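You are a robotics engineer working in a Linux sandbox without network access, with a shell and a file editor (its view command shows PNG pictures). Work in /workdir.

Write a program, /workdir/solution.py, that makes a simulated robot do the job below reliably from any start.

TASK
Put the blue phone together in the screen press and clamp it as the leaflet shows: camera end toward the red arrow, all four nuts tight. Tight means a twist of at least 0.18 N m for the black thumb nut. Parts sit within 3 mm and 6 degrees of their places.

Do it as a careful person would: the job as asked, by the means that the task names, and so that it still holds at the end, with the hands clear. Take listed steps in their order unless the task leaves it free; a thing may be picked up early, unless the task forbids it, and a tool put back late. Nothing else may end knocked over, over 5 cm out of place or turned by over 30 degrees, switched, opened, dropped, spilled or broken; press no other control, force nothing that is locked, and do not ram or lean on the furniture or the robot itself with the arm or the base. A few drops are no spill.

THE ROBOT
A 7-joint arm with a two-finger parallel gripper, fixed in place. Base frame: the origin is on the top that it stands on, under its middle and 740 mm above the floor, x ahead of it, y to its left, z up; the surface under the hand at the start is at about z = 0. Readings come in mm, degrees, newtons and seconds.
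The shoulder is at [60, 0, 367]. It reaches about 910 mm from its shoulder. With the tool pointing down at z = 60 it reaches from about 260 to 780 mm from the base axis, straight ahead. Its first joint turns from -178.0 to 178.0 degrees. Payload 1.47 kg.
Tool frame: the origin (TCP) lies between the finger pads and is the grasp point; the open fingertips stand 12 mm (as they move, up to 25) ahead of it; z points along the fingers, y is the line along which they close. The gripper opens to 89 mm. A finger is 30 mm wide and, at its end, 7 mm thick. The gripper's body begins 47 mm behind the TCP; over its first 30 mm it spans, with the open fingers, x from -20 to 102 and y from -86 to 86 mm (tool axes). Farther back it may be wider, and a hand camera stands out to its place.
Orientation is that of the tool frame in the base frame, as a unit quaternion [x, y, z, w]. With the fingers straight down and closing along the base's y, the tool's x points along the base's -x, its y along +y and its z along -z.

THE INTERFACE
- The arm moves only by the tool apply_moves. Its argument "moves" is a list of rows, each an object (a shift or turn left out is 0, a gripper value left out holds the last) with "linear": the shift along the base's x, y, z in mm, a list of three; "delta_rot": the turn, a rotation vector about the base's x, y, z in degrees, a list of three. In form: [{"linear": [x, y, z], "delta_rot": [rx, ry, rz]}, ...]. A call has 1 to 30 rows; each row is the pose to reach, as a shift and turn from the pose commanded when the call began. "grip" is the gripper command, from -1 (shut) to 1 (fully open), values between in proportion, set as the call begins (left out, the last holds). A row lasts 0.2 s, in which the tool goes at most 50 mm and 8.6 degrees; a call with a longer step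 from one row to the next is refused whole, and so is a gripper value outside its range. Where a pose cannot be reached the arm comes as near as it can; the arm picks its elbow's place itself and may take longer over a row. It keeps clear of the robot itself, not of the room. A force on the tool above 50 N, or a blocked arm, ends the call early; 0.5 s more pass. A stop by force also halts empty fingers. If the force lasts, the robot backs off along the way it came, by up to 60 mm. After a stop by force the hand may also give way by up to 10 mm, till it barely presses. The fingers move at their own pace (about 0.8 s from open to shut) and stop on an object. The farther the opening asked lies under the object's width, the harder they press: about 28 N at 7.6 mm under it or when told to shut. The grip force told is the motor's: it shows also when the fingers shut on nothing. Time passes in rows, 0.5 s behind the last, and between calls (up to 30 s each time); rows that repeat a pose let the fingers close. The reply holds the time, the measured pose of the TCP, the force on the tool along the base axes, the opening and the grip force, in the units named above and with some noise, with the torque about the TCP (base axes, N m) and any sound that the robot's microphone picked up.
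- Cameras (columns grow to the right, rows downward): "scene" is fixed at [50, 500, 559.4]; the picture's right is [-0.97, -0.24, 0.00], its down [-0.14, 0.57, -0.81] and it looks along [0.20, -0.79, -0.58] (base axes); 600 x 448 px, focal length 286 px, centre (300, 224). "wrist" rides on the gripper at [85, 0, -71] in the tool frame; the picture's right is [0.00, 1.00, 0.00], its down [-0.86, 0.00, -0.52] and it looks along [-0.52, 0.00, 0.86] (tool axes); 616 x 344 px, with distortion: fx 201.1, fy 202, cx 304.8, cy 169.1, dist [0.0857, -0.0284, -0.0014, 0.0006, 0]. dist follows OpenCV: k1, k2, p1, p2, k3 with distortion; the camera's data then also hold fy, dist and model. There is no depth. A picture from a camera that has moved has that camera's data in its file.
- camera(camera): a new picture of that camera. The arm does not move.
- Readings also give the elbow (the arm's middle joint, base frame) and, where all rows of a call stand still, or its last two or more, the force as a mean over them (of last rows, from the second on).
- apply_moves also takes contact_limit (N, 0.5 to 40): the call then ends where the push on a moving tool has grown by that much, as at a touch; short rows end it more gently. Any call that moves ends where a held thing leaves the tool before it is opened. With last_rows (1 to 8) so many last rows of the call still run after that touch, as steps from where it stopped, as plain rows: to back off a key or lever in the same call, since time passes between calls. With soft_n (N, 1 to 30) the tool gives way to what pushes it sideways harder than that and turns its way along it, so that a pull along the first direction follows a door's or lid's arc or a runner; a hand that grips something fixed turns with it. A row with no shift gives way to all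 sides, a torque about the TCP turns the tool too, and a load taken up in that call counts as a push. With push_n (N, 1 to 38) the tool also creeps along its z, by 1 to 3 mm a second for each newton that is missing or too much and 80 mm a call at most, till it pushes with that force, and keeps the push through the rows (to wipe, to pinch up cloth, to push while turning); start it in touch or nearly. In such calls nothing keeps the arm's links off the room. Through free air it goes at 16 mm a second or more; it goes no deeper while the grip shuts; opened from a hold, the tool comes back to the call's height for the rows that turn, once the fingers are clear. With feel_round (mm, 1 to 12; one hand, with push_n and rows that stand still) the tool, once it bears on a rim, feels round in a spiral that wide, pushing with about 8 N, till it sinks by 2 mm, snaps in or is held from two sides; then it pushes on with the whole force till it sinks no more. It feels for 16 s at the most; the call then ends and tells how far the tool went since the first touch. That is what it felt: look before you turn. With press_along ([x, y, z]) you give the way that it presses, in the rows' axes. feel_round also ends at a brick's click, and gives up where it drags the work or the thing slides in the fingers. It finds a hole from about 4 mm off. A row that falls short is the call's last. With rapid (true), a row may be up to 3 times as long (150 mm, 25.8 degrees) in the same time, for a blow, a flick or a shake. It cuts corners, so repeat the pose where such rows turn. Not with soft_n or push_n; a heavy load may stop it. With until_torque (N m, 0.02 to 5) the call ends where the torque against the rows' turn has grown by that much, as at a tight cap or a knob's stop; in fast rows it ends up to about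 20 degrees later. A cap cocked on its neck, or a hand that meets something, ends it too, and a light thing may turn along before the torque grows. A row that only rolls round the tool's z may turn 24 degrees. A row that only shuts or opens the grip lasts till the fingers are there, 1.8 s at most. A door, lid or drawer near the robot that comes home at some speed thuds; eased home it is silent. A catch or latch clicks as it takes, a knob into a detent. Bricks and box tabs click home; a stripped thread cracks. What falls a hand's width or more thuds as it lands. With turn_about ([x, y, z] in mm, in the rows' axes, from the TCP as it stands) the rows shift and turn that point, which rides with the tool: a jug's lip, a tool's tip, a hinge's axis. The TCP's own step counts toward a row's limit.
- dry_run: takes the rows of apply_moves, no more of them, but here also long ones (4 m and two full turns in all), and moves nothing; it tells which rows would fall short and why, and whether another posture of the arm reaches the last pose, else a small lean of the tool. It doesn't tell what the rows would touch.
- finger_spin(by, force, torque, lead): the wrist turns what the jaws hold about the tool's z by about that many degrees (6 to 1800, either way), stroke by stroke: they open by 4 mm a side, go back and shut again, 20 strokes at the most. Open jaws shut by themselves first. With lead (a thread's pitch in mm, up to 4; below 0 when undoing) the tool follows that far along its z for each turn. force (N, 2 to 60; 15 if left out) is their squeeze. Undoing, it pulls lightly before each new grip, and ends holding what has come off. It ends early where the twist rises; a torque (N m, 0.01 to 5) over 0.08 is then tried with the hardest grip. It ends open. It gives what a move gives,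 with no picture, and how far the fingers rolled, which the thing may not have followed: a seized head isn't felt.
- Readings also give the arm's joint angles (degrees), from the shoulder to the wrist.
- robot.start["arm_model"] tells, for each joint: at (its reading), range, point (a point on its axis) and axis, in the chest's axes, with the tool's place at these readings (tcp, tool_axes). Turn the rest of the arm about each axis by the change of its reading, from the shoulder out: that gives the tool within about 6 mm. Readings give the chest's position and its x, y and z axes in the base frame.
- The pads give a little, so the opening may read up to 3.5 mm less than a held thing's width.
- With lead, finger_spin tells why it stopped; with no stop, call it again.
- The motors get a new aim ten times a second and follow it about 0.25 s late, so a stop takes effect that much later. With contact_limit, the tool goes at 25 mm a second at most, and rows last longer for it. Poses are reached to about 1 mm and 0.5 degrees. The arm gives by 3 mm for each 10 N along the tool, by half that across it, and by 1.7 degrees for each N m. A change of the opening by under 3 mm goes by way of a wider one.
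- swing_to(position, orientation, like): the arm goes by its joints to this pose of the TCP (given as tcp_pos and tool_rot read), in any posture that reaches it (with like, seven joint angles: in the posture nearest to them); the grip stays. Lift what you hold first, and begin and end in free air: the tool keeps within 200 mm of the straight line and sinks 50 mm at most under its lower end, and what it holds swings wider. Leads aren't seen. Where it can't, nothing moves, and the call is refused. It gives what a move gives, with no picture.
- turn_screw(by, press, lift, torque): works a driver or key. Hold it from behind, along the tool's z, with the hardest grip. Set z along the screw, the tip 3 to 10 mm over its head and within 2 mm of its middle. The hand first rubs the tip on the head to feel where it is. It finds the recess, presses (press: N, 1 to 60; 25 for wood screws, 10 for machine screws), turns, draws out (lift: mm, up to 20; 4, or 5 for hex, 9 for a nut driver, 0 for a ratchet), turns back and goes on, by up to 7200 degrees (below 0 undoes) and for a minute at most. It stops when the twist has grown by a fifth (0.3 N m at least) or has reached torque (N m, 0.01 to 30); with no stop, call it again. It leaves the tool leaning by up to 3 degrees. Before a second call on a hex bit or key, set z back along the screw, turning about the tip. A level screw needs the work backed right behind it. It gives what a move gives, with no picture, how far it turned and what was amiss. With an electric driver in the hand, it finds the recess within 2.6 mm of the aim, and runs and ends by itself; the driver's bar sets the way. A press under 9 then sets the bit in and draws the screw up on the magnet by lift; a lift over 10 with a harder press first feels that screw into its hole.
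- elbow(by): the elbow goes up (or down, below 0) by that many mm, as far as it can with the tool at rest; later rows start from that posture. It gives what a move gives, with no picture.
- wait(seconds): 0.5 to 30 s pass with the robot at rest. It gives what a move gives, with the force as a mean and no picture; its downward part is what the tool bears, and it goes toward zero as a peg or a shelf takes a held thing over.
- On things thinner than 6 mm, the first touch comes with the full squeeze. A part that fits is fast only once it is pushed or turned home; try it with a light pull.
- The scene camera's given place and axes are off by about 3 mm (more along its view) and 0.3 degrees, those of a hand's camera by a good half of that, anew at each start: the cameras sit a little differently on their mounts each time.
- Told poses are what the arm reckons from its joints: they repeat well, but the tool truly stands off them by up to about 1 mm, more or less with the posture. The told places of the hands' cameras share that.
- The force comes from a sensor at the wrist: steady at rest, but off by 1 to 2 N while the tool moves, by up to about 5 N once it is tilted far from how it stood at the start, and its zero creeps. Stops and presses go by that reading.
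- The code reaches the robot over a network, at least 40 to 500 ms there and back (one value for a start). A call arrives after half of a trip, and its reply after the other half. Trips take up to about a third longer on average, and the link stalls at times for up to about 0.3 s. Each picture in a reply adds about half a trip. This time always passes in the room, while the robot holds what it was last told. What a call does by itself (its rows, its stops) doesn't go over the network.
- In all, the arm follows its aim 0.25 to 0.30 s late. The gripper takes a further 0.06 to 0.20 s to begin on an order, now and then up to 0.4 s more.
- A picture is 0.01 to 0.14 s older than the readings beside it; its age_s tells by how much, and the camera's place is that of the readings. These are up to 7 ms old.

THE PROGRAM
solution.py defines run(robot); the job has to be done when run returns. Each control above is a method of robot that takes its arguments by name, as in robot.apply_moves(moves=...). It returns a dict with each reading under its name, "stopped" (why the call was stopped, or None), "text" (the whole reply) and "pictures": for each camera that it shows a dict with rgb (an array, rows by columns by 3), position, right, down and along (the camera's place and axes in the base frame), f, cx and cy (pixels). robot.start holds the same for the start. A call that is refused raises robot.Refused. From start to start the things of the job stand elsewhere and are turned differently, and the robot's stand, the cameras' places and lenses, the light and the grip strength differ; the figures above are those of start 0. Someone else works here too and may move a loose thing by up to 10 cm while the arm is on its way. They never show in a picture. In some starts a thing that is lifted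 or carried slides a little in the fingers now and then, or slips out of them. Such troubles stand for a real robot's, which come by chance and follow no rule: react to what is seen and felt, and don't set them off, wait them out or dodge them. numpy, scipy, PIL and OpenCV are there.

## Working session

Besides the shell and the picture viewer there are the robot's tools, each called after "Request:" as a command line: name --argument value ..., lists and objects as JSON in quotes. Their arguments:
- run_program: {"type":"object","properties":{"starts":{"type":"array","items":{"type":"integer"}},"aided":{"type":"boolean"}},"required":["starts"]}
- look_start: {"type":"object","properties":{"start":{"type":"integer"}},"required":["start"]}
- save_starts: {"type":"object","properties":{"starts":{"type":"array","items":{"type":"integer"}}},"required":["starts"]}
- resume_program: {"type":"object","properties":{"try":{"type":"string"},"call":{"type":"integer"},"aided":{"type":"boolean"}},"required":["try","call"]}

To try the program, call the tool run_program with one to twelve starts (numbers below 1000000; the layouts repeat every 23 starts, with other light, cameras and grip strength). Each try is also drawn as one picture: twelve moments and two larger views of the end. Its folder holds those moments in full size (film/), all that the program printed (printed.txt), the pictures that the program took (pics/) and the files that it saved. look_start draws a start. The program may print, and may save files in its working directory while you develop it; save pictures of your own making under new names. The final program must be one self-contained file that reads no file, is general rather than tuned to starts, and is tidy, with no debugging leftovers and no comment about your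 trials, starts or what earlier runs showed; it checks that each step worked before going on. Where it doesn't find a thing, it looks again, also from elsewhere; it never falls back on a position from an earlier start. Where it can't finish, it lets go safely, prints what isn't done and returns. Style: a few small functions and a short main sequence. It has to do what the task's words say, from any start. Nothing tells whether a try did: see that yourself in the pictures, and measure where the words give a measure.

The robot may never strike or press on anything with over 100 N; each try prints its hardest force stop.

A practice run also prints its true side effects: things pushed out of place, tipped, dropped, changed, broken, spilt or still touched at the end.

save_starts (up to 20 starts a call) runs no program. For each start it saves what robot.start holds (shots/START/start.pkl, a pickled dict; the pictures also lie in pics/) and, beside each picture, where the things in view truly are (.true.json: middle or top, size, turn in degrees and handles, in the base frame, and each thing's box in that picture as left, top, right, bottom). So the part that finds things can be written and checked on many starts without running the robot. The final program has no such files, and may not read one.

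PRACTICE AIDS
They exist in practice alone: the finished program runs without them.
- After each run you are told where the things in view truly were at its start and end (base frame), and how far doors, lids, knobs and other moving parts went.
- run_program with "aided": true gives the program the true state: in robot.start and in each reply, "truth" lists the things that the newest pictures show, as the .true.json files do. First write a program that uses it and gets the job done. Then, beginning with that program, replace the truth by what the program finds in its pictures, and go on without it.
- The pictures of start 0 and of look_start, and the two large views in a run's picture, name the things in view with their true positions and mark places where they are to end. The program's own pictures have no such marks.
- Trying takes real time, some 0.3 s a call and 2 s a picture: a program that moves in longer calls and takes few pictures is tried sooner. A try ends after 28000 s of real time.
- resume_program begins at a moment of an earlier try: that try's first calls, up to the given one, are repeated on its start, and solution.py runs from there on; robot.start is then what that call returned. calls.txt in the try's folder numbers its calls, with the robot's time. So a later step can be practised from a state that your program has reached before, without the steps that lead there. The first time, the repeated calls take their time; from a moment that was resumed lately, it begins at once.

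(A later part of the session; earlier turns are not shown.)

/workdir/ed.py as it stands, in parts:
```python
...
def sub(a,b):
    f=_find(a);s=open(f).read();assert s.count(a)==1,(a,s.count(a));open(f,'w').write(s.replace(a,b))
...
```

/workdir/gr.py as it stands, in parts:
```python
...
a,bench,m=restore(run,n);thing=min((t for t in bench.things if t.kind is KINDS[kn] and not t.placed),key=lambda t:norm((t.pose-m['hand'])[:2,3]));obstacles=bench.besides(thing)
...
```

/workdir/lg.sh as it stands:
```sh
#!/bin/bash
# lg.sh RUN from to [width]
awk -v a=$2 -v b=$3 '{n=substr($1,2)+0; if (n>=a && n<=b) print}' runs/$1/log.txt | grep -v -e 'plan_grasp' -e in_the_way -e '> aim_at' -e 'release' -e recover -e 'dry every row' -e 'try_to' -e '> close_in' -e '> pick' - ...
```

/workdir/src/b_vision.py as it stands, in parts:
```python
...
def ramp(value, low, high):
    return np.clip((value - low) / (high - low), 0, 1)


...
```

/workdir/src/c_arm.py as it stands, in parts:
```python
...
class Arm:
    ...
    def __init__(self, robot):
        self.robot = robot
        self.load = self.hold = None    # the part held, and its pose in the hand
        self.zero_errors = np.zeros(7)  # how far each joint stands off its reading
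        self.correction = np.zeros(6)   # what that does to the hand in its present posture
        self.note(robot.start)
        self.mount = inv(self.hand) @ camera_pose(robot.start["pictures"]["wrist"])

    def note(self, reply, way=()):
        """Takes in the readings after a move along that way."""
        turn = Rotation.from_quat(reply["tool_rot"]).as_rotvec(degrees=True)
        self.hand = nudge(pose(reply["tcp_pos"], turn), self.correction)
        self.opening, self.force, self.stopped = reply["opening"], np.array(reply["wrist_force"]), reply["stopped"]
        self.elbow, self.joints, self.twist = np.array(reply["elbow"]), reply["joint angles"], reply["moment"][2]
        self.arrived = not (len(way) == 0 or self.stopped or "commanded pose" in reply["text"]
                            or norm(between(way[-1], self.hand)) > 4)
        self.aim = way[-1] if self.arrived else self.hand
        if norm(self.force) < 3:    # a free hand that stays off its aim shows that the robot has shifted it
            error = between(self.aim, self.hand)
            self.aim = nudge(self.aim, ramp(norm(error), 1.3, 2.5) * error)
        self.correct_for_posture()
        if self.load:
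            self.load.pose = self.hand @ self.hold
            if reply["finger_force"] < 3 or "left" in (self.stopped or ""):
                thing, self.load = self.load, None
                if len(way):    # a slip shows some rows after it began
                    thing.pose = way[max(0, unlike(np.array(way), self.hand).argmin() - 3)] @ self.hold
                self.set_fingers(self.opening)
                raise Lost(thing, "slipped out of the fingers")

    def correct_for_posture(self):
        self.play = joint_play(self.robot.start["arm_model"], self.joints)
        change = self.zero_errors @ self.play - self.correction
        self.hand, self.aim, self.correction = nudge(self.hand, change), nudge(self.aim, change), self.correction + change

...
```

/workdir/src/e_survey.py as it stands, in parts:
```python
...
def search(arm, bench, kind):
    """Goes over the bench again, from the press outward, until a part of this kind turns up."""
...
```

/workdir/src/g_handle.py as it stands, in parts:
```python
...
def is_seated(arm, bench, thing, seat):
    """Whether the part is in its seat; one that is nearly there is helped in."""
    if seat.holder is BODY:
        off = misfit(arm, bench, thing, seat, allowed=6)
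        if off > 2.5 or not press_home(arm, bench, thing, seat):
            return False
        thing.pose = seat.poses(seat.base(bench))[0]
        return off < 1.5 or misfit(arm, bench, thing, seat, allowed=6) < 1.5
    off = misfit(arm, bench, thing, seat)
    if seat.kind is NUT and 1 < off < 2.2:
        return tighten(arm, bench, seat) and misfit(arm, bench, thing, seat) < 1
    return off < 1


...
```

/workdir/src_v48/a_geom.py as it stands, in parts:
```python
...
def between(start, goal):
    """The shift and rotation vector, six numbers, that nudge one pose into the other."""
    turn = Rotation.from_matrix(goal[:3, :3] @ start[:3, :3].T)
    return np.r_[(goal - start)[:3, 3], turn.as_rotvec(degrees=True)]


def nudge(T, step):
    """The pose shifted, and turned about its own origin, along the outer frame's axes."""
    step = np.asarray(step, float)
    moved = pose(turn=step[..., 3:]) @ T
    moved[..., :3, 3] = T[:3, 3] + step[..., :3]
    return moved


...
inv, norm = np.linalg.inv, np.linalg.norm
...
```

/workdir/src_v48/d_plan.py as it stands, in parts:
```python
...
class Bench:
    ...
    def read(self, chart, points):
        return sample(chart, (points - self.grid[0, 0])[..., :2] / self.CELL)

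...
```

```bash
cd /workdir && ./lg.sh 048_start315 650 700 190 | grep -v "look\|leaflet\|plan_gr" | sed 's/{.grip.: /g/' | head -56; ./lg.sh 048_start315 745 756 150 | grep -v "look\|leaflet\|plan_gr" | head -8
```

```text
[650] mv 14 {} 1177.4 [579.3,-181.2,112.2] F [-0.2,0.2,0.3] op 25.6 24.9 j57 7 -9 M 0.0 
[651] mv 1 {'cl': 6} 1178.7 [579.1,-181.1,97.4] F [0.0,0.2,0.2] op 25.6 25.1 j57 7 -9 M -0.01 
[652] hold (0.2,0.0,28.0 y30.0 t180.0) change [-0.1 0. 0. 0. 0. -0. ]
[652] < aim_at_seat (579.5,-182.2,83.3 y-14.7 t180.0)
[653] mv 1 {'cl': 6} 1179.8 [579.3,-182.3,94.2] F [-0.1,0.3,0.3] op 25.6 25.0 j57 7 -9 M 0.0 
[654] mv 8 {'cl': 4} 1181.7 [579.1,-182.2,87.0] F [-0.3,0.1,0.6] op 25.6 24.9 j57 7 -9 M -0.02 row 6: touch
[655] mv 1 {} 1182.6 [579.1,-182.2,87.0] F [-1.2,0.4,2.9] op 25.6 24.8 j57 7 -9 M -0.03 
[655] > spin_tight (0.1,0.0,28.0 y30.0 t180.0) {'most': 1}
[658] mv 3 g-1.0} 1184.2 [579.1,-182.2,87.0] F [-1.2,0.3,3.0] op 25.6 24.8 j57 7 -9 M -0.02 
[659] mv 6 {} 1186.0 [579.1,-182.1,86.8] F [0.4,0.6,0.5] op 25.6 25.3 j57 13 16 M -0.02 
[660] mv 6 {} 1187.9 [579.2,-182.2,86.5] F [0.5,0.3,0.4] op 25.6 25.4 j57 20 45 M -0.01 
[661] mv 4 {} 1189.4 [579.6,-182.4,86.5] F [0.7,0.2,0.7] op 25.6 24.8 j57 25 65 M -0.01 
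[662] mv 3 g-0.15} 1191.0 [579.6,-182.4,86.4] F [0.0,0.0,0.4] op 38.4 0.0 j57 25 66 M 0.0 
[663] mv 3 g-0.15} 1192.3 [579.6,-182.4,86.4] F [0.0,0.2,0.4] op 38.4 0.1 j57 25 66 M 0.0 
[664] mv 3 {} 1193.6 [579.6,-182.1,121.3] F [0.3,0.2,0.4] op 38.8 0.0 j57 22 67 M 0.0 
[664] < spin_tight 0
[664] > tighten  
[665] mv 3 g-0.15} 1194.9 [579.6,-182.4,121.1] F [0.0,0.3,0.2] op 38.8 0.1 j57 22 67 M 0.0 
[667] mv 15 {} 1198.8 [579.7,-181.4,116.7] F [0.1,0.2,0.3] op 38.8 0.1 j57 7 -9 M 0.0 
[668] mv 9 {'cl': 4} 1201.3 [580.0,-181.9,81.1] F [0.0,0.2,0.5] op 38.4 0.2 j57 8 -10 M 0.0 
[668] > spin_tight (0.0,-0.0,27.9 y-0.0 t180.0) 
[671] mv 3 g-1.0} 1203.3 [579.8,-182.2,81.2] F [-0.5,-1.1,0.8] op 25.2 27.3 j57 8 -10 M 0.0 
[672] mv 6 {} 1205.1 [579.6,-182.4,81.0] F [-0.3,-3.1,0.5] op 25.2 27.5 j57 14 15 M 0.01 
[673] mv 6 {} 1207.0 [579.3,-182.8,80.8] F [-0.4,-2.8,0.6] op 25.2 27.5 j57 21 44 M 0.02 
[674] mv 4 {} 1208.5 [579.2,-182.9,80.7] F [0.0,-3.3,0.5] op 25.2 27.7 j57 26 65 M 0.01 
[675] mv 3 g-0.15} 1209.9 [579.9,-181.2,81.7] F [-0.2,0.3,0.5] op 38.4 0.0 j57 26 64 M 0.0 
[676] mv 30 {} 1216.6 [579.8,-181.1,82.0] F [0.0,0.3,0.7] op 38.4 0.1 j57 -11 -86 M -0.01 
[677] mv 3 g-1.0} 1218.3 [580.2,-181.3,82.1] F [1.9,-0.4,0.6] op 25.6 27.7 j57 -11 -86 M 0.01 
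[678] mv 6 {} 1220.1 [580.4,-181.6,81.8] F [0.3,0.4,0.4] op 25.6 27.7 j57 -5 -60 M 0.02 
[679] mv 6 {} 1222.0 [580.3,-182.0,81.6] F [0.8,-2.3,0.4] op 25.6 27.5 j57 3 -33 M 0.02 
[680] mv 6 {} 1223.9 [580.1,-182.5,81.3] F [3.1,-2.1,0.6] op 25.6 28.0 j57 10 -5 M 0.03 
[681] mv 6 {} 1225.8 [579.7,-182.8,81.2] F [1.1,-3.7,0.5] op 25.6 27.9 j57 17 23 M 0.03 
[682] mv 6 {} 1227.6 [579.3,-183.1,81.1] F [1.7,-3.5,0.5] op 25.6 28.3 j57 24 51 M 0.01 
[683] mv 3 {} 1228.9 [578.9,-183.3,80.9] F [2.2,-4.7,0.4] op 25.6 27.8 j57 27 64 M -0.03 
[684] mv 3 g-0.15} 1231.0 [579.0,-183.3,80.9] F [0.0,0.3,0.4] op 38.4 0.1 j57 27 64 M 0.0 
[685] mv 30 {} 1237.6 [580.6,-179.8,81.9] F [0.0,0.3,0.5] op 38.4 0.0 j57 -11 -87 M 0.0 
[686] mv 3 g-1.0} 1239.3 [580.5,-179.8,81.8] F [-0.2,0.2,0.6] op 25.6 28.1 j57 -11 -87 M 0.02 
[687] mv 6 {} 1241.2 [581.2,-180.7,81.5] F [5.4,1.1,0.5] op 25.6 27.8 j57 -4 -61 M 0.03 
[688] mv 6 {} 1243.3 [581.5,-181.8,81.5] F [6.9,-0.3,0.5] op 25.6 27.9 j57 2 -33 M 0.02 
[689] mv 6 {} 1245.1 [581.5,-183.1,81.3] F [4.7,-2.1,0.5] op 25.6 28.1 j57 9 -5 M 0.03 
[690] mv 6 {} 1247.0 [580.5,-184.2,80.9] F [4.5,-2.5,0.5] op 25.6 27.5 j57 16 23 M 0.0 
[691] mv 6 {} 1248.9 [579.1,-184.7,80.7] F [1.9,-2.5,0.4] op 25.6 27.7 j57 23 52 M 0.02 
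[692] mv 3 {} 1250.1 [578.8,-184.8,80.8] F [0.2,-3.2,0.6] op 25.6 28.1 j57 26 65 M -0.02 
[693] mv 3 g-0.15} 1251.6 [580.0,-181.5,81.9] F [0.0,0.2,0.5] op 38.4 0.1 j57 26 65 M 0.0 
[694] mv 30 {} 1258.3 [579.6,-181.5,82.0] F [-0.7,0.2,0.2] op 38.4 0.1 j57 -11 -86 M 0.0 
[695] mv 3 g-1.0} 1260.0 [580.2,-181.5,82.4] F [0.7,-0.1,0.5] op 25.6 27.5 j57 -11 -86 M 0.03 
[696] mv 6 {} 1261.8 [580.4,-181.7,82.1] F [0.2,0.4,0.4] op 25.6 28.0 j57 -5 -60 M 0.02 
[697] mv 6 {} 1263.7 [580.3,-182.0,82.0] F [1.1,-1.9,0.5] op 25.6 27.6 j57 3 -33 M 0.02 
[698] mv 6 {} 1265.6 [580.0,-182.4,81.8] F [2.0,-2.6,0.6] op 25.6 28.2 j57 10 -5 M 0.03 
[699] mv 6 {} 1267.5 [579.7,-183.1,81.4] F [1.4,-4.2,0.3] op 25.6 27.5 j57 17 22 M 0.0 
[700] mv 6 {} 1269.3 [579.2,-183.3,81.2] F [2.4,-4.4,0.4] op 25.6 27.9 j57 23 51 M 0.02 
[745] mv 3 {'grip': -0.15} 1360.2 [580.2,-181.0,81.7] F [-0.4,0.4,0.4] op 38.4 0.0 j57 -12 -86 M 0.0 
[746] mv 1 {} 1361.1 [574.8,-181.0,80.3] F [-0.2,0.3,0.5] op 38.4 0.1 j57 -12 -86 M 0.01 
[747] mv 3 {'grip': -1.0} 1363.2 [580.0,-182.2,81.5] F [9.5,-2.4,0.4] op 25.6 27.5 j57 -12 -86 M 0.0 
[748] mv 3 {'grip': -0.15} 1365.2 [580.1,-182.2,81.5] F [-0.5,0.5,0.5] op 38.4 0.0 j57 -12 -86 M 0.0 
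[749] mv 1 {} 1366.1 [574.3,-180.4,80.5] F [-0.2,0.4,0.5] op 38.4 0.1 j57 -12 -86 M 0.0 
[750] mv 3 {'grip': -1.0} 1367.8 [580.0,-181.7,81.3] F [13.5,-2.7,0.4] op 25.6 28.2 j57 -12 -86 M 0.0 
[751] mv 3 {'grip': -0.15} 1369.9 [580.1,-181.8,81.3] F [-0.3,0.4,0.4] op 38.4 0.0 j57 -12 -86 M 0.0 
[752] mv 1 {} 1370.8 [574.3,-179.9,80.6] F [0.0,0.4,0.5] op 38.4 0.2 j57 -12 -85 M 0.0 
```

```bash
cd /workdir && ./lg.sh 048_start315 701 744 190 | grep -v "look\|leaflet\|plan_gr" | sed 's/{.grip.: /g/; s/ op .*j57//' | cut -d' ' -f1,3,4,6- | paste - -
```

```text
[701] 3 {} [579.0,-183.1,81.1] F [1.2,-4.4,0.5] 26 64 M 0.0 	[702] 3 g-0.15} [579.0,-183.1,81.1] F [-0.3,0.3,0.4] 26 64 M 0.0 
[703] 30 {} [580.3,-180.7,82.1] F [-0.2,0.2,0.5] -11 -86 M 0.0 	[704] 3 g-1.0} [580.4,-181.0,82.0] F [0.7,0.0,0.4] -11 -86 M -0.02 
[705] 6 {} [580.7,-181.2,81.7] F [1.2,-1.8,0.4] -5 -60 M -0.01 	[706] 6 {} [580.4,-182.0,81.5] F [2.1,-2.0,0.4] 1 -32 M 0.0 
[707] 6 {} [580.1,-182.5,81.2] F [3.3,-3.5,0.3] 8 -4 M 0.02 	[708] 6 {} [579.7,-183.1,81.0] F [1.4,-3.3,0.4] 15 24 M 0.0 
[709] 6 {} [579.2,-183.4,80.7] F [0.9,-4.0,0.5] 22 52 M 0.03 	[710] 3 {} [579.0,-183.5,80.6] F [1.5,-4.3,0.3] 25 65 M 0.02 
[711] 3 g-0.15} [579.1,-183.5,80.6] F [-0.3,0.2,0.4] 25 65 M 0.0 	[712] 30 {} [579.9,-178.8,82.6] F [-0.7,0.5,0.5] -12 -86 M 0.0 
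[713] 3 g-1.0} [580.8,-179.5,82.7] F [-0.4,0.4,0.5] -12 -86 M 0.01 	[714] 6 {} [581.9,-180.3,82.6] F [1.3,2.9,0.4] -5 -60 M 0.02 
[715] 6 {} [582.2,-181.8,82.1] F [4.4,1.6,0.4] 1 -32 M 0.01 	[716] 6 {} [581.9,-183.1,81.8] F [3.4,0.6,0.3] 8 -4 M 0.0 
[717] 6 {} [580.8,-184.7,81.6] F [3.1,-1.9,0.4] 15 24 M 0.01 	[718] 6 {} [579.4,-185.1,81.3] F [0.2,-2.9,0.4] 22 53 M 0.02 
[719] 3 {} [578.7,-185.2,81.3] F [-0.1,-6.2,0.5] 25 65 M 0.01 	[720] 3 g-0.15} [578.6,-185.2,81.2] F [-0.2,0.3,0.4] 25 65 M 0.0 
[721] 30 {} [582.8,-174.8,82.5] F [-0.3,0.5,0.3] -13 -85 M -0.01 	[722] 3 g-1.0} [582.2,-174.7,83.4] F [-2.2,0.7,0.7] -13 -85 M 0.01 
[723] 6 {} [584.6,-177.2,83.3] F [6.4,5.3,0.2] -5 -61 M 0.04 	[724] 3 g-0.15} [584.7,-177.1,83.2] F [-0.2,0.4,0.3] -5 -61 M 0.0 
[725] 6 {} [574.5,-186.1,80.0] F [0.2,0.5,0.7] -13 -85 M 0.0 	[726] 3 g-1.0} [578.2,-187.3,81.0] F [7.5,-2.1,0.4] -12 -85 M -0.05 
[727] 3 g-0.15} [578.2,-187.3,81.0] F [-0.4,0.4,0.3] -12 -85 M 0.0 	[728] 1 {} [575.4,-180.7,81.1] F [-0.3,0.4,0.4] -12 -86 M 0.0 
[729] 3 g-1.0} [580.1,-181.5,82.0] F [7.7,-1.7,0.3] -12 -86 M 0.01 	[730] 3 g-0.15} [580.2,-181.5,82.0] F [-0.3,0.3,0.3] -12 -86 M 0.0 
[731] 1 {} [575.2,-180.1,80.9] F [-0.3,0.7,0.3] -12 -86 M 0.0 	[732] 3 g-1.0} [580.1,-181.6,81.4] F [7.9,-2.2,0.4] -12 -86 M 0.0 
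[733] 3 g-0.15} [580.2,-181.6,81.4] F [-0.2,0.4,0.3] -12 -86 M 0.0 	[734] 1 {} [575.7,-180.4,81.0] F [-0.3,0.3,0.4] -12 -86 M 0.0 
[735] 3 g-1.0} [580.1,-181.5,82.3] F [8.7,-2.3,0.4] -12 -86 M 0.02 	[736] 3 g-0.15} [580.2,-181.6,82.3] F [-0.4,0.4,0.4] -12 -86 M 0.0 
[737] 1 {} [574.9,-180.3,79.6] F [0.0,0.5,0.5] -12 -86 M 0.0 	[738] 3 g-1.0} [579.9,-181.9,81.2] F [8.9,-2.4,0.2] -12 -86 M 0.01 
[739] 3 g-0.15} [580.0,-182.0,81.1] F [-0.3,0.3,0.2] -12 -86 M 0.0 	[740] 1 {} [574.9,-180.1,80.8] F [-0.8,0.4,0.1] -12 -86 M 0.0 
[741] 3 g-1.0} [580.1,-181.6,81.6] F [9.6,-2.4,0.3] -12 -86 M 0.03 	[742] 3 g-0.15} [580.2,-181.6,81.6] F [-0.4,0.6,0.3] -12 -86 M 0.0 
[743] 1 {} [575.1,-179.9,80.3] F [-0.1,0.5,0.4] -12 -86 M 0.0 	[744] 3 g-1.0} [580.2,-181.0,81.7] F [10.0,-1.7,0.4] -12 -86 M 0.01 
```

```bash
cd /workdir && cat > t3.py <<'E'
import re,glob,numpy as np
# after an opening that stayed, where does the return stroke end compared with the previous return?
for f in sorted(glob.glob('runs/04[458]_*/log.txt')):
    on=False;worst=[];n0=0;fm=0
    for l in open(f):
        if '> spin_tight' in l: on=True;R=[]
        if '< tighten 0 ' in l: n0+=1
        if on and 'apply_moves' in l:
            p,F=[np.array(eval(x)) for x in re.findall(r'\[[-\d.]+, [-\d.]+, [-\d.]+\]',l)[:2]];fm=max(fm,np.linalg.norm(F))
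            op=float(re.search(r' op (\S+)',l)[1])
            if op>35 and '{}' in l and p[2]<100: R.append(p)
        if re.search('[<!] spin_tight',l):
            on=False
            if len(R)>2: worst.append(np.linalg.norm(np.array(R)-R[0],axis=1).max())
    print(f[14:17],n0,'F%d'%fm,*['%.1f'%w for w in worst],end=' | ')
E
python3 t3.py; grep -h "apply_moves" runs/04[458]_*/log.txt | grep -v "stopped" | sed 's/.* el [0-9.]* *//' | sed 's/[-0-9.]\+/N/g' | sort | uniq -c | sort -rn | head -12 | cut -c1-250
```

```text
300 0 F13 0.9 4.4 3.4 3.6 | 301 0 F6 0.8 0.7 0.9 1.3 | 302 0 F13 1.4 1.2 2.0 3.4 | 303 0 F12 1.3 4.4 4.4 1.8 | 304 0 F8 1.5 3.3 0.9 1.0 | 305 0 F9 0.9 0.7 1.0 2.4 | 306 0 F10 0.9 1.1 3.3 1.7 | 307 0 F8 1.0 1.4 3.1 0.7 | 308 0 F5 1.4 1.7 1.0 1.0 | 309 0 F15 0.8 1.0 3.6 1.3 | 310 0 F11 1.0 0.9 3.8 0.9 | 311 0 F12 1.1 1.1 0.9 3.5 | 312 0 F9 1.4 3.3 3.0 0.8 | 313 0 F13 0.9 0.9 3.1 1.7 | 314 0 F0 | 315 0 F0 | 316 0 F12 0.8 2.7 1.1 3.7 | 317 0 F9 1.2 1.4 3.5 1.2 | 318 0 F17 2.1 0.9 2.4 1.7 | 319 0 F12 3.1 0.9 2.2 1.4 | 320 0 F7 1.1 2.0 0.9 1.3 | 321 0 F5 1.6 1.2 1.2 1.3 | 322 0 F9 3.3 3.7 1.2 1.0 | 325 0 F11 0.9 3.2 1.2 1.8 | 315 2 F45 7.6 6.1 3.4 7.1 | 330 1 F14 1.1 1.2 5.0 0.9 0.6 | 331 0 F9 2.8 1.3 1.3 2.2 | 332 0 F6 1.4 0.8 3.1 0.9 | 333 0 F17 5.1 4.3 1.4 5.5 | 334 0 F6 1.1 2.1 1.5 1.1 | 335 0 F9 1.0 1.0 0.7 1.6 | 336 0 F10 0.7 3.9 3.0 0.8 | 337 1 F11 1.3 4.2 3.7 6.2 0.6 | 338 0 F0 | 339 0 F5 1.4 0.8 1.9 1.4 | 340 0 F10 3.0 4.7 1.4 1.2 |   32265 
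   1448 stops so far: N
   1234 stops so far: N, the hardest at N N
```

```bash
cd /workdir; for v in 24 30 36 39 42; do echo v$v $(grep -c "stays off its aim" src_v$v/c_arm.py); done; grep -n "def note" -A12 src_v30/c_arm.py | cut -c1-170; grep -h "apply_moves" runs/04[458]_*/log.txt | grep "stopped" | sed 's/.* el [0-9.]* *//' | sed 's/[-0-9.]\+/N/g; s/stops so far.*//' | sort | uniq -c | sort -rn | head -12 | cut -c1-250
```

```text
v24 0
v30 0
v36 0
v39 0
v42 1
82:    def note(self, reply, way=()):
83-        """Takes in the readings after a move along that way."""
84-        self.hand = pose(reply["tcp_pos"], Rotation.from_quat(reply["tool_rot"]).as_rotvec(degrees=True))
85-        self.opening, self.force, self.stopped = reply["opening"], np.array(reply["wrist_force"]), reply["stopped"]
86-        self.elbow, self.joints = np.array(reply["elbow"]), reply["joint angles"]
87-        self.arrived = not (len(way) == 0 or self.stopped or "commanded pose" in reply["text"]
88-                            or norm(between(self.hand, way[-1])) > 4)
89-        self.aim = way[-1] if self.arrived else self.hand
90-        if self.load:
91-            self.load.pose = self.hand @ self.hold
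92-            if reply["finger_force"] < 3 or "left" in (self.stopped or ""):
93-                thing, self.load = self.load, None
94-                if len(way):    # a slip shows some rows after it began
    421 stopped in row N: the force on the tool changed by as much as was asked; the commanded pose now lies on the r
    399 stopped in row N: the force on the tool changed by as much as was asked; the commanded pose now lies on the ro
     80 
     41 stopped in row N: it sank and bears again, or is held from two sides; the commanded pose is now the measured o
     14 stopped in row N: the held thing left the tool; the commanded pose is now the measured one
```

```bash
cd /workdir && for r in 036 037 038 039 040 041 042; do echo $r $(cat runs/${r}_*/solution.py | grep -c "stays off its aim") $(cat runs/${r}_*/solution.py | grep -c "def stroke_round") $(ls -d runs/${r}_* | wc -l); done; sed -i "s/glob.glob('runs\/04\[458\]_\*\/log.txt')/glob.glob('runs\/'+sys.argv[1]+'_*\/log.txt')/; s/^import re,/import sys,re,/" t3.py; python3 t3.py '03[6-9]'; echo; python3 t3.py '04[01]'; echo;  python3 t3.py '042'
```

```text
036 0 0 1
037 0 1 1
038 0 4 4
039 0 8 8
040 0 12 12
041 1 1 1
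042 12 12 12
95/ 0 F0 | 134 0 F7 5.2 6.5 | 129 0 F0 | 135 0 F0 | 146 0 F0 | 95/ 0 F0 | 111 0 F26 1.2 1.4 | 118 0 F17 4.9 1.1 5.7 1.3 | 135 0 F11 5.4 1.0 5.4 0.9 | 136 0 F10 5.3 5.4 5.5 0.9 | 137 0 F5 5.1 5.1 5.2 5.7 | 141 0 F15 6.1 5.6 0.8 0.5 | 146 0 F10 5.0 4.8 5.1 0.8 | 95/ 0 F20 5.6 5.3 4.8 6.8 | 
230 0 F0 | 231 0 F9 5.5 6.6 5.1 5.7 | 232 0 F6 5.0 5.9 5.6 5.2 | 233 0 F14 5.2 5.0 | 234 0 F0 | 235 0 F6 5.2 5.4 5.0 5.4 | 236 0 F5 5.6 5.3 4.9 5.9 | 237 0 F7 5.1 5.4 6.1 5.0 | 239 0 F6 5.5 5.1 5.7 4.9 | 240 0 F10 5.1 5.8 5.5 5.1 | 249 0 F9 5.4 5.1 4.9 5.4 | 251 0 F0 | 251 0 F0 | 
231 0 F11 0.9 1.3 1.1 6.0 | 233 0 F15 1.5 1.7 1.2 3.1 | 234 0 F7 1.1 2.5 1.7 1.0 | 238 0 F17 1.0 0.5 3.1 1.3 | 241 0 F12 1.3 0.8 2.9 1.1 | 242 0 F8 1.0 1.8 4.1 0.9 | 243 0 F10 0.8 1.7 1.2 1.5 | 244 0 F9 1.0 0.7 1.0 1.0 | 245 0 F6 1.5 0.8 1.0 1.1 | 246 0 F12 5.3 4.6 1.3 0.8 | 247 0 F0 | 248 0 F6 1.5 0.9 1.1 1.6 | 
```

```bash
cd /workdir && sed -i 's/R.append(p)/R.append(p[:2])/' t3.py; python3 t3.py '039'; echo; python3 t3.py '040'; echo; python3 - <<'E'
import re,numpy as np
L=open('runs/039_start111/log.txt').read().split('\n')
on=False
for k,l in enumerate(L):
    if '> spin_tight' in l: on=True
    if '< spin_tight' in l: on=False
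    if on and 'apply_moves' in l:
        F=eval(re.findall(r'\[[-\d.]+, [-\d.]+, [-\d.]+\]',l)[1])
        if np.linalg.norm(F)>11: break
for l in L[k-22:k+26]:
    m=re.match(r'(\[\d+\]) +apply_moves (\d+) (\{.*?\}) (\S+) (\[.*?\]) F (\[.*?\]).*j57 (\S+ \S+)',l)
    if m: print(*m.groups())
E
```

```text
111 0 F26 1.0 1.3 | 118 0 F17 1.4 0.7 1.8 0.8 | 135 0 F11 1.6 1.0 1.7 0.9 | 136 0 F10 2.6 0.6 1.5 0.9 | 137 0 F5 0.6 0.8 1.7 2.4 | 141 0 F15 1.9 1.0 0.7 0.5 | 146 0 F10 1.4 1.3 1.7 0.8 | 95/ 0 F20 1.4 1.3 1.2 6.8 | 
230 0 F0 | 231 0 F9 0.9 0.8 0.9 0.9 | 232 0 F6 0.9 0.7 1.3 1.0 | 233 0 F14 0.8 0.7 | 234 0 F0 | 235 0 F6 0.9 0.7 1.0 1.2 | 236 0 F5 1.0 1.0 1.1 0.8 | 237 0 F7 0.9 1.6 1.1 1.0 | 239 0 F6 1.2 0.4 1.2 1.3 | 240 0 F10 0.6 0.6 0.7 0.9 | 249 0 F9 1.1 0.8 1.2 0.3 | 251 0 F0 | 
[795] 1 {'contact_limit': 6} 1328.8 [297.6, -83.2, 97.4] [-1.0, -0.8, 0.1] 27 -22
[796] 8 {'contact_limit': 4} 1330.6 [296.9, -84.4, 90.4] [0.2, -0.3, 0.4] 19 -17
[797] 15 {} 1334.2 [296.5, -83.1, 90.1] [0.0, -1.0, 2.0] 16 -98
[798] 3 {'grip': -1.0} 1335.5 [296.5, -83.1, 90.1] [0.7, -2.3, -0.8] 15 -98
[799] 6 {} 1337.3 [297.3, -83.4, 90.0] [-0.3, -1.2, 1.0] 13 -67
[800] 1 {} 1338.1 [297.3, -83.5, 90.0] [0.9, -5.6, -4.9] 14 -65
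[801] 1 {} 1339.0 [297.3, -83.5, 90.1] [0.3, -4.6, -2.4] 14 -62
[802] 1 {} 1339.8 [297.3, -83.5, 90.1] [2.2, -4.5, -4.6] 15 -59
[803] 1 {} 1340.6 [297.3, -83.6, 90.1] [1.3, -4.4, -1.9] 16 -57
[804] 1 {} 1341.5 [297.3, -83.7, 90.1] [0.7, -5.7, -3.5] 16 -54
[805] 1 {} 1342.3 [297.3, -83.7, 90.1] [1.3, -4.5, -4.3] 17 -52
[806] 1 {} 1343.1 [297.4, -83.8, 90.1] [1.3, -5.0, -5.1] 16 -48
[807] 1 {} 1344.0 [297.4, -83.9, 90.1] [0.7, -5.1, -3.2] 17 -46
[808] 1 {} 1344.8 [297.3, -83.9, 90.1] [0.2, -4.0, -0.2] 18 -43
[809] 1 {} 1345.6 [297.4, -84.0, 90.1] [0.5, -4.2, -2.4] 17 -40
[810] 1 {} 1346.5 [297.4, -84.1, 90.1] [0.9, -4.4, -2.7] 18 -38
[811] 1 {} 1347.3 [297.4, -84.1, 90.1] [1.0, -4.5, -3.3] 18 -34
[812] 1 {} 1348.2 [297.4, -84.2, 90.1] [0.4, -4.4, -2.1] 19 -32
[813] 1 {} 1349.0 [297.5, -84.2, 90.1] [-0.2, -4.7, -3.0] 18 -29
[814] 1 {} 1350.0 [297.4, -84.3, 90.1] [1.4, -4.8, -3.8] 19 -26
[815] 1 {} 1350.9 [297.3, -84.3, 90.1] [1.0, -4.8, -4.1] 20 -24
[816] 1 {} 1351.9 [297.3, -84.4, 90.2] [2.5, -8.4, -8.5] 20 -21
[817] 1 {} 1352.8 [297.3, -84.4, 90.2] [3.4, -8.8, -10.2] 21 -18
[818] 1 {} 1353.7 [297.2, -84.5, 90.2] [3.6, -8.6, -9.6] 22 -16
[819] 1 {} 1354.5 [297.1, -84.5, 90.2] [3.4, -8.5, -9.3] 22 -14
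[820] 1 {} 1355.3 [297.1, -84.5, 90.2] [3.3, -8.8, -9.2] 22 -10
[821] 1 {} 1356.2 [297.0, -84.6, 90.3] [3.2, -7.9, -8.1] 23 -8
[822] 1 {} 1357.0 [297.0, -84.6, 90.3] [0.5, -9.8, -7.4] 23 -5
[823] 1 {} 1357.8 [297.1, -84.7, 90.3] [-4.5, -6.3, 7.1] 22 -2
[824] 1 {} 1358.7 [297.0, -84.7, 90.3] [0.3, -9.6, -6.5] 24 0
[825] 1 {} 1359.5 [296.9, -84.7, 90.3] [-2.0, -7.9, -0.4] 19 6
[826] 1 {} 1360.3 [296.9, -84.7, 90.3] [1.4, -9.4, -7.3] 20 9
[827] 1 {} 1361.2 [296.8, -84.8, 90.3] [1.3, -9.0, -7.5] 20 11
[828] 1 {} 1362.0 [296.8, -84.8, 90.3] [1.3, -9.8, -8.1] 21 14
[829] 1 {} 1362.8 [296.8, -84.9, 90.3] [1.1, -9.6, -7.5] 21 16
[830] 1 {} 1363.7 [296.7, -84.9, 90.3] [1.1, -9.2, -7.5] 22 19
[831] 1 {} 1364.5 [296.7, -84.9, 90.2] [1.2, -9.6, -7.6] 22 22
[832] 1 {} 1365.3 [296.7, -85.0, 90.2] [1.0, -9.1, -7.1] 23 24
[833] 1 {} 1366.2 [296.6, -84.8, 90.2] [0.9, -8.5, -5.9] 23 27
[834] 1 {} 1367.0 [296.5, -84.9, 90.2] [1.2, -9.4, -8.0] 24 30
[835] 1 {} 1367.9 [296.5, -84.9, 90.2] [1.0, -9.0, -7.3] 24 33
[836] 1 {} 1368.7 [296.2, -84.8, 90.2] [-0.1, -8.4, -4.2] 26 34
[837] 1 {} 1369.5 [296.1, -84.8, 90.2] [0.8, -8.6, -6.2] 27 37
[838] 1 {} 1370.4 [296.1, -84.8, 90.2] [0.5, -9.0, -7.0] 27 39
[839] 1 {} 1371.2 [296.0, -84.9, 90.2] [0.7, -8.2, -6.4] 28 42
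[840] 1 {} 1372.0 [296.0, -84.9, 90.2] [0.6, -8.6, -6.1] 28 44
[841] 1 {} 1372.9 [296.0, -84.9, 90.2] [0.5, -8.6, -6.2] 29 47
```

```bash
cd /workdir && python3 - <<'E'
import re,numpy as np
L=open('runs/039_start95/log.txt').read().split('\n')
on=False
for k,l in enumerate(L):
    if '> spin_tight' in l: on=True;R=[]
    if '< spin_tight' in l: on=False
    if on and 'apply_moves' in l:
        p=np.array(eval(re.findall(r'\[[-\d.]+, [-\d.]+, [-\d.]+\]',l)[0]));op=float(re.search(r' op (\S+)',l)[1])
        if op>35 and '{}' in l and p[2]<100:
            R.append(p[:2])
            if np.linalg.norm(R[-1]-R[0])>4: break
for l in L[k-22:k+14]:
    m=re.match(r'(\[\d+\]) +apply_moves (\d+) (\{.*?\}) (\S+) (\[.*?\]) F (\[.*?\]).*j57 (\S+ \S+) M \S+ el \S+(.*)',l)
    if m: print(*[g.replace(', ',',')[:50] for g in m.groups()])
E
```

```text
[1111] 1 {} 2132.7 [209.1,60.7,84.4] [8.8,-10.2,0.1] 3 6   stops so far: 1,the hardest at 59 N
[1112] 1 {} 2133.6 [209.2,60.2,84.4] [11.3,-12.8,0.2] 4 8   stops so far: 1,the hardest at 59 N
[1113] 1 {} 2134.4 [209.3,59.8,84.4] [11.2,-15.8,0.1] 5 9   stops so far: 1,the hardest at 59 N
[1114] 1 {} 2135.3 [209.0,59.0,84.5] [10.8,-15.8,0.4] 7 10   stops so far: 1,the hardest at 59 N
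[1115] 1 {} 2136.3 [209.0,58.5,84.4] [10.3,-14.7,0.3] 8 11   stops so far: 1,the hardest at 59 N
[1116] 1 {} 2137.2 [208.9,58.1,84.5] [10.0,-15.0,0.1] 10 12   stops so far: 1,the hardest at 59 N
[1117] 1 {} 2138.1 [209.0,57.4,84.4] [9.7,-14.5,-0.1] 11 13   stops so far: 1,the hardest at 59 N
[1118] 1 {} 2138.9 [208.8,57.0,84.4] [9.3,-15.4,-0.1] 12 14   stops so far: 1,the hardest at 59 N
[1119] 1 {} 2139.8 [208.9,56.6,84.2] [9.6,-15.4,0.1] 14 15   stops so far: 1,the hardest at 59 N
[1120] 1 {} 2140.7 [208.8,56.2,84.2] [9.6,-15.2,0.0] 15 17   stops so far: 1,the hardest at 59 N
[1121] 1 {} 2141.5 [208.3,55.7,84.4] [9.1,-14.9,0.1] 17 18   stops so far: 1,the hardest at 59 N
[1122] 1 {} 2142.4 [208.2,55.3,84.3] [6.8,-17.3,1.4] 18 19   stops so far: 1,the hardest at 59 N
[1123] 1 {} 2143.2 [208.0,55.0,84.1] [6.4,-17.2,1.2] 20 20   stops so far: 1,the hardest at 59 N
[1124] 1 {} 2144.1 [207.7,54.6,84.1] [6.3,-16.7,2.0] 21 21   stops so far: 1,the hardest at 59 N
[1125] 1 {} 2145.0 [207.4,54.3,84.3] [6.4,-16.7,1.8] 22 23   stops so far: 1,the hardest at 59 N
[1126] 1 {} 2145.8 [207.4,54.3,84.3] [6.9,-16.9,0.8] 22 23   stops so far: 1,the hardest at 59 N
[1127] 1 {} 2146.7 [207.4,54.2,84.3] [6.2,-17.0,1.0] 23 23   stops so far: 1,the hardest at 59 N
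[1128] 3 {'grip': -0.15} 2148.8 [207.4,54.1,84.2] [0.7,1.6,0.0] 23 22   stops so far: 1,the hardest at 59 N
[1129] 21 {} 2153.6 [196.6,68.9,84.1] [0.4,2.0,0.2] -31 -22   stops so far: 1,the hardest at 59 N
[1130] 3 {'grip': -1.0} 2155.3 [200.0,70.2,84.9] [8.6,-0.4,0.2] -32 -22   stops so far: 1,the hardest at 59 N
[1131] 6 {} 2157.2 [205.6,68.1,84.8] [-0.9,13.1,0.3] -18 -11   stops so far: 1,the hardest at 59 N
[1132] 3 {'grip': -0.15} 2159.0 [205.6,68.1,84.7] [0.2,2.4,0.4] -18 -11   stops so far: 1,the hardest at 59 N
[1133] 6 {} 2160.9 [198.0,62.4,84.2] [0.5,2.1,0.5] -38 -19   stops so far: 1,the hardest at 59 N
[1134] 3 {'grip': -1.0} 2162.6 [199.9,63.7,84.3] [4.1,0.8,0.3] -38 -19   stops so far: 1,the hardest at 59 N
[1135] 6 {} 2164.4 [202.3,62.8,84.2] [-0.4,-2.5,1.8] -21 -9   stops so far: 1,the hardest at 59 N
[1136] 6 {} 2166.3 [203.9,60.9,84.3] [-2.5,-1.5,3.8] -5 3   stops so far: 1,the hardest at 59 N
[1137] 1 {} 2167.2 [204.1,60.8,84.3] [-2.9,-1.8,2.8] -4 4   stops so far: 1,the hardest at 59 N
[1138] 1 {} 2168.0 [204.2,60.4,84.2] [-2.5,0.7,2.2] -2 5   stops so far: 1,the hardest at 59 N
[1139] 1 {} 2168.9 [204.1,60.2,84.0] [-3.2,1.5,3.1] -1 6   stops so far: 1,the hardest at 59 N
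[1140] 1 {} 2169.7 [204.2,60.0,84.0] [-3.1,2.3,2.6] 0 7   stops so far: 1,the hardest at 59 N
[1141] 1 {} 2170.6 [204.3,59.7,84.0] [-5.8,5.1,3.9] 1 8   stops so far: 1,the hardest at 59 N
[1142] 1 {} 2171.5 [204.2,59.4,84.1] [-4.8,3.9,2.0] 2 9   stops so far: 1,the hardest at 59 N
[1143] 1 {} 2172.3 [204.2,59.2,84.1] [-4.8,4.2,2.5] 4 10   stops so far: 1,the hardest at 59 N
[1144] 1 {} 2173.2 [204.3,58.9,84.0] [-4.3,3.9,2.9] 5 12   stops so far: 1,the hardest at 59 N
[1145] 1 {} 2174.2 [204.4,58.9,84.0] [-4.2,4.4,3.8] 6 13   stops so far: 1,the hardest at 59 N
[1146] 1 {} 2175.1 [204.4,58.6,84.0] [-4.3,7.3,2.5] 8 14   stops so far: 1,the hardest at 59 N
```

```bash
cd /workdir && cat > e1.py <<'E'
from ed import *
s=open('src/c_arm.py').read();a=s.index('        self.opening, self.force, self.stopped =');b=s.index('        self.correct_for_posture()\n')
s=s[:a]+'''        free = (norm(reply["wrist_force"]) < 3 and abs(reply["opening"] - self.opening) < 2
                and (self.load or reply["finger_force"] < 3 or self.opening < 5))
        self.opening, self.force, self.stopped = reply["opening"], np.array(reply["wrist_force"]), reply["stopped"]
        self.elbow, self.joints, self.twist = np.array(reply["elbow"]), reply["joint angles"], reply["moment"][2]
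        cut_short = len(way) == 0 or self.stopped or "commanded pose" in reply["text"]
        self.aim = self.hand if cut_short else way[-1]
        error = between(self.aim, self.hand)
        self.arrived = not cut_short and norm(error) < 4
        if free:    # a free hand that stays off its aim shows that the robot has shifted it
            self.aim = nudge(self.aim, ramp(norm(error), 1.3, 2.5) * error)
'''+s[b:]
open('src/c_arm.py','w').write(s)
sub('''        self.robot = robot
''','''        self.robot, self.opening = robot, robot.start["opening"]
''')
sub('1 < off < 2.2:','1 < off < 4:')
E
python3 e1.py; ./build.sh; ./lg.sh 048_start333 560 750 150 | grep -E "< close_in|! |< inspect" | head -40; python3 mv.py 48s333:566 48s333:571 48s333:590 48s333:611 48s333:660 48s333:735
```

```text
2049 solution.py
[566] < inspect [ buffer(317.0,16.8,0.0 y0.0 t0.0)s0.93] buffer(317.0,16.8,0.0 y-0.0 t0.0)s0.93
[571] ! close_in Setback('the buffer has moved')
[576] < inspect [ buffer(317.0,16.8,0.0 y0.0 t0.0)s0.95] buffer(317.0,16.8,0.0 y0.0 t0.0)s0.95
[582] < close_in {hand=(316.8,17.0,26.5 y-135.0 t180.0) width=18 opening=30 direct=True cost=9.66} buffer(316.8,17.0,0.0 y0.0 t0.0)s0.95
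[585] ! pick Setback('the fingers missed the buffer')
[589] < inspect [ buffer(316.7,17.4,0.0 y0.0 t0.0)s0.85] buffer(316.7,17.4,0.0 y0.0 t0.0)s0.85
[611] ! close_in Setback('no way to take the buffer')
[632] < inspect [ buffer(316.5,16.6,0.0 y0.0 t0.0)s0.92] buffer(316.5,16.6,0.0 y0.0 t0.0)s0.92
[641] ! close_in Blocked('something is in the way of the arm')
[649] < inspect [ buffer(316.8,17.2,0.0 y0.0 t0.0)s0.88] buffer(316.8,17.2,0.0 y0.0 t0.0)s0.88
[655] ! close_in Blocked('something is in the way of the arm')
[660] < inspect [ buffer(317.2,17.4,0.0 y0.0 t0.0)s0.94] buffer(317.2,17.4,0.0 y0.0 t0.0)s0.94
[665] < close_in {hand=(319.9,14.7,26.5 y135.0 t180.0) width=18 opening=25 direct=True cost=17.88} buffer(317.1,17.6,0.0 y0.0 t0.0)s0.94
[668] ! pick Setback('the fingers missed the buffer')
[673] < inspect [ buffer(316.9,17.1,0.0 y0.0 t0.0)s0.94] buffer(316.9,17.1,0.0 y0.0 t0.0)s0.94
[678] < close_in {hand=(319.8,6.3,26.5 y105.0 t180.0) width=18 opening=22 direct=True cost=18.30} buffer(316.9,17.4,0.0 y0.0 t0.0)s0.94
[681] ! pick Setback('the fingers missed the buffer')
[686] < inspect [ buffer(316.9,17.3,0.0 y0.0 t0.0)s0.93] buffer(316.9,17.3,0.0 y0.0 t0.0)s0.93
[692] ! close_in Blocked('something is in the way of the arm')
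[696] < inspect [ buffer(316.7,17.2,0.0 y0.0 t0.0)s0.90] buffer(316.7,17.2,0.0 y0.0 t0.0)s0.90
[701] < close_in {hand=(316.7,17.4,29.2 y45.0 t164.0) width=18 opening=30 direct=True cost=18.65} buffer(316.8,17.6,0.0 y0.0 t0.0)s0.90
[704] ! pick Setback('the fingers missed the buffer')
[711] < inspect [ buffer(317.2,17.3,0.0 y0.0 t0.0)s0.94] buffer(317.2,17.3,0.0 y0.0 t0.0)s0.94
[716] ! close_in Setback('the buffer has moved')
[721] < inspect [ buffer(317.0,17.1,0.0 y0.0 t0.0)s0.95] buffer(317.0,17.1,0.0 y0.0 t0.0)s0.95
[726] < close_in {hand=(317.2,17.1,29.2 y-15.0 t164.0) width=18 opening=30 direct=True cost=18.80} buffer(317.0,17.2,0.0 y0.0 t0.0)s0.95
[729] ! pick Setback('the fingers missed the buffer')
[733] < inspect [ buffer(317.3,17.1,0.0 y0.0 t0.0)s0.91] buffer(317.3,17.1,0.0 y0.0 t0.0)s0.91
[738] < close_in {hand=(320.1,14.2,26.5 y-45.0 t180.0) width=18 opening=25 direct=True cost=19.30} buffer(317.3,17.0,0.0 y0.0 t0.0)s0.91
[740] ! pick Setback('the fingers missed the buffer')
[744] < inspect [ buffer(316.8,17.3,0.0 y0.0 t0.0)s0.91] buffer(316.8,17.3,0.0 y0.0 t0.0)s0.91
[750] < close_in {hand=(316.5,17.5,29.2 y165.0 t164.0) width=18 opening=30 direct=True cost=20.47} buffer(316.7,17.5,0.0 y0.0 t0.0)s0.91
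```

View /workdir/tmp/a.png

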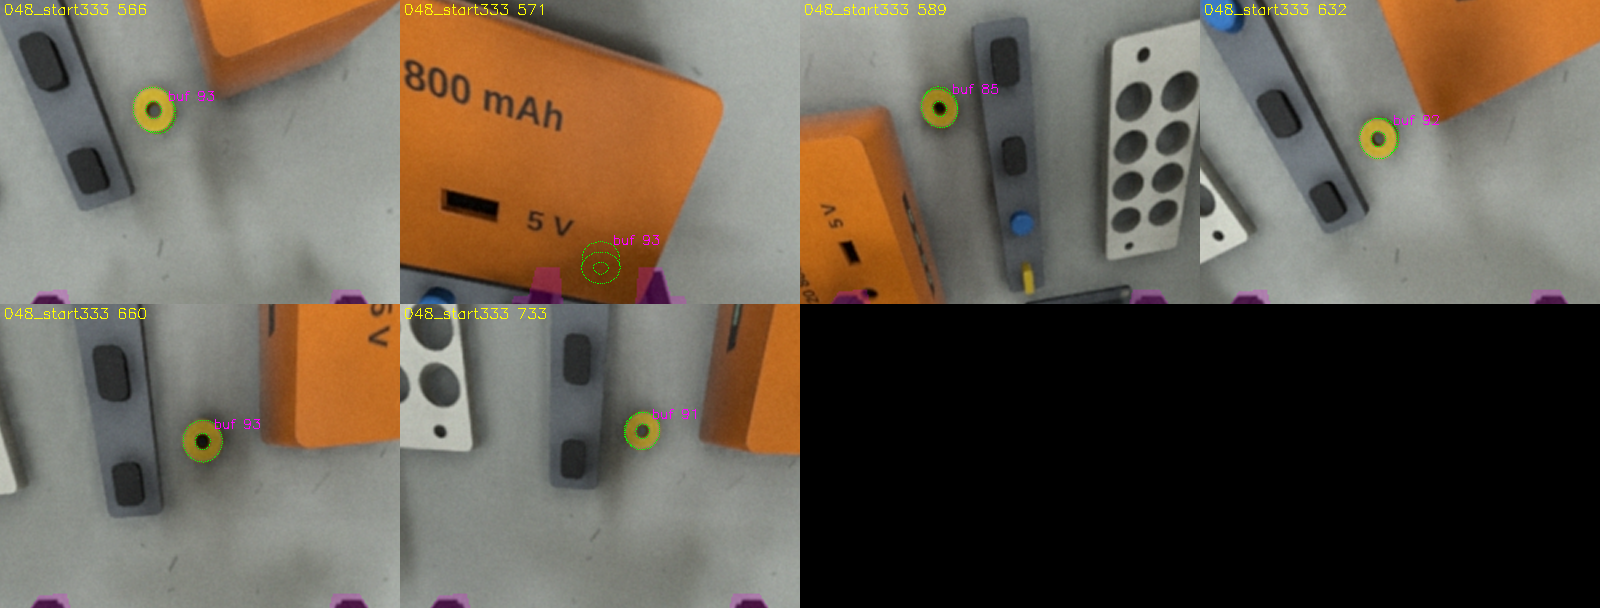

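```bash
cd /workdir && for d in runs/0[34]*; do s=${d##*start}; [ $((s%23)) = 11 ] && { echo $d; grep -E "< close_in.*buffer\(31[3-8]\.[0-9],1[0-9]\." -A8 $d/log.txt | grep -E "< close_in|[<!] pick" | cut -c1-130 | head -3; }; done; ./lg.sh 048_start333 582 756 150 | grep -E "touch|< pick" | cut -c1-90; N=4 python3 gr.py 048_start333 566 buffer; cp tmp/a.png tmp/b.png; n=$(grep -E "< inspect.*buffer\(31[3-8]\.[0-9],1[0-9]\." runs/044_start310/log.txt | head -1 | sed 's/\].*//; s/\[//'); N=4 python3 gr.py 044_start310 $n buffer; python3 -c "
import cv2,numpy as np
cv2.imwrite('tmp/a.png',np.vstack([cv2.imread('tmp/b.png'),cv2.imread('tmp/a.png')]))"
```

```text
runs/042_start241
[597] < close_in {hand=(315.1,17.4,29.2 y-0.0 t164.0) width=18 opening=30 direct=True cost=4.15} buffer(315.2,17.4,0.0 y0.0 t0.0)s
runs/044_start310
[641] < close_in {hand=(314.2,17.0,29.2 y-0.0 t164.0) width=18 opening=30 direct=True cost=3.01} buffer(314.3,17.0,0.1 y0.0 t0.0)s
[644] < pick None buffer(314.3,17.5,13.9 y-0.2 t0.0)s0.94 cpu 0.0
runs/048_start333
[582] < close_in {hand=(316.8,17.0,26.5 y-135.0 t180.0) width=18 opening=30 direct=True cost=9.66} buffer(316.8,17.0,0.0 y0.0 t0.0
[585] ! pick Setback('the fingers missed the buffer')
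[665] < close_in {hand=(319.9,14.7,26.5 y135.0 t180.0) width=18 opening=25 direct=True cost=17.88} buffer(317.1,17.6,0.0 y0.0 t0.0
[583] mv 11 {'cl': 4} 1035.7 [317.0,17.4,37.4] F [-0.4,-0.3,0.3] op 29.6 0.7 j57 -3 141 M 
[584] mv 7 {'cl': 4} 1036.8 [316.8,17.3,37.4] F [-0.4,-0.3,1.1] op 29.6 0.1 j57 -3 141 M 0
[640] mv 3 {'cl': 6} 1127.4 [319.4,5.2,79.9] F [-0.8,-0.6,1.4] op 22.1 0.1 j57 -93 171 M 0
[654] mv 3 {'cl': 6} 1171.0 [317.4,16.3,80.4] F [-0.3,-0.4,0.0] op 30.4 0.0 j57 1 -72 M 0.
[666] mv 11 {'cl': 4} 1204.8 [319.9,15.1,48.6] F [0.0,-0.6,0.8] op 24.3 0.2 j57 10 -139 M 
[667] mv 15 {'cl': 4} 1205.9 [320.2,15.3,48.6] F [-0.1,-0.8,0.2] op 24.3 0.2 j57 10 -139 M
[679] mv 12 {'cl': 4} 1240.0 [320.2,6.4,47.3] F [-0.8,-0.5,0.6] op 21.6 0.0 j57 18 -117 M 
[680] mv 14 {'cl': 4} 1241.2 [318.8,6.1,45.9] F [-0.6,-0.6,0.1] op 21.6 0.1 j57 18 -117 M 
[691] mv 3 {'cl': 6} 1273.9 [317.5,17.2,79.7] F [-0.6,-0.6,0.5] op 30.1 0.2 j57 -1 109 M 0
[702] mv 11 {'cl': 4} 1309.4 [314.6,15.5,40.5] F [0.2,-0.7,0.4] op 30.1 0.1 j57 128 -166 M
[703] mv 8 {'cl': 4} 1310.5 [314.5,15.5,40.6] F [-0.3,-0.4,1.1] op 30.1 0.1 j57 128 -165 M
[727] mv 12 {'cl': 4} 1381.0 [323.1,15.6,52.0] F [-0.8,-0.3,0.1] op 30.1 0.0 j57 5 10 M 0.
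[728] mv 16 {'cl': 4} 1382.1 [323.6,15.6,52.1] F [-0.8,-0.5,0.4] op 30.1 0.1 j57 5 10 M -0
[739] mv 12 {'cl': 4} 1417.6 [320.1,14.1,47.1] F [-1.1,-0.4,1.9] op 24.3 0.3 j57 -43 79 M 
[754] < pick None buffer(316.3,17.6,13.2 y-0.1 t0.4)s0.91
pose [317.   16.8   0. ] tilt 0.0 in press [-373.6   75.7    0.1]
   tot 5.3 w 18 op 30 elev 62 st 166 depth 4.6 crowd 1.0 gap 30.0 [312.  15.  30.] [-5. -1. 30.] [0.45 0.12] yaw 15
   tot 7.9 w 18 op 30 elev 90 st 208 depth 5.5 crowd 6.2 gap 30.0 [321.  18.  27.] [ 4.  1. 26.] [ 0. -0.] yaw 15
   tot 9.6 w 18 op 30 elev 90 st 204 depth 5.5 crowd 9.0 gap 30.0 [317.  17.  27.] [-0.  0. 26.] [-0.  0.] yaw -135
   tot 11.3 w 18 op 30 elev 62 st 166 depth 4.6 crowd 1.0 gap 30.0 [312.  15.  30.] [-5. -1. 30.] [0.45 0.12] yaw 15
pose [314.5  16.8   0. ] tilt 0.0 in press [-371.5   74.2    0. ]
   tot 2.9 w 18 op 30 elev 74 st 166 depth 5.3 crowd 1.3 gap 30.0 [314.  17.  29.] [-0. -0. 29.] [ 0.28 -0.  ] yaw 0
   tot 6.9 w 18 op 30 elev 90 st 209 depth 5.5 crowd 3.9 gap 30.0 [322.  19.  27.] [ 8.  2. 26.] [ 0. -0.] yaw 15
   tot 9.7 w 18 op 30 elev 74 st 166 depth 5.3 crowd 1.3 gap 30.0 [314.  17.  29.] [-0. -0. 29.] [ 0.28 -0.  ] yaw 0
   tot 10.7 w 18 op 25 elev 86 st 200 depth 5.5 crowd 10.3 gap 30.0 [320.   8.  27.] [ 5. -9. 27.] [ 0.03 -0.06] yaw -60
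```

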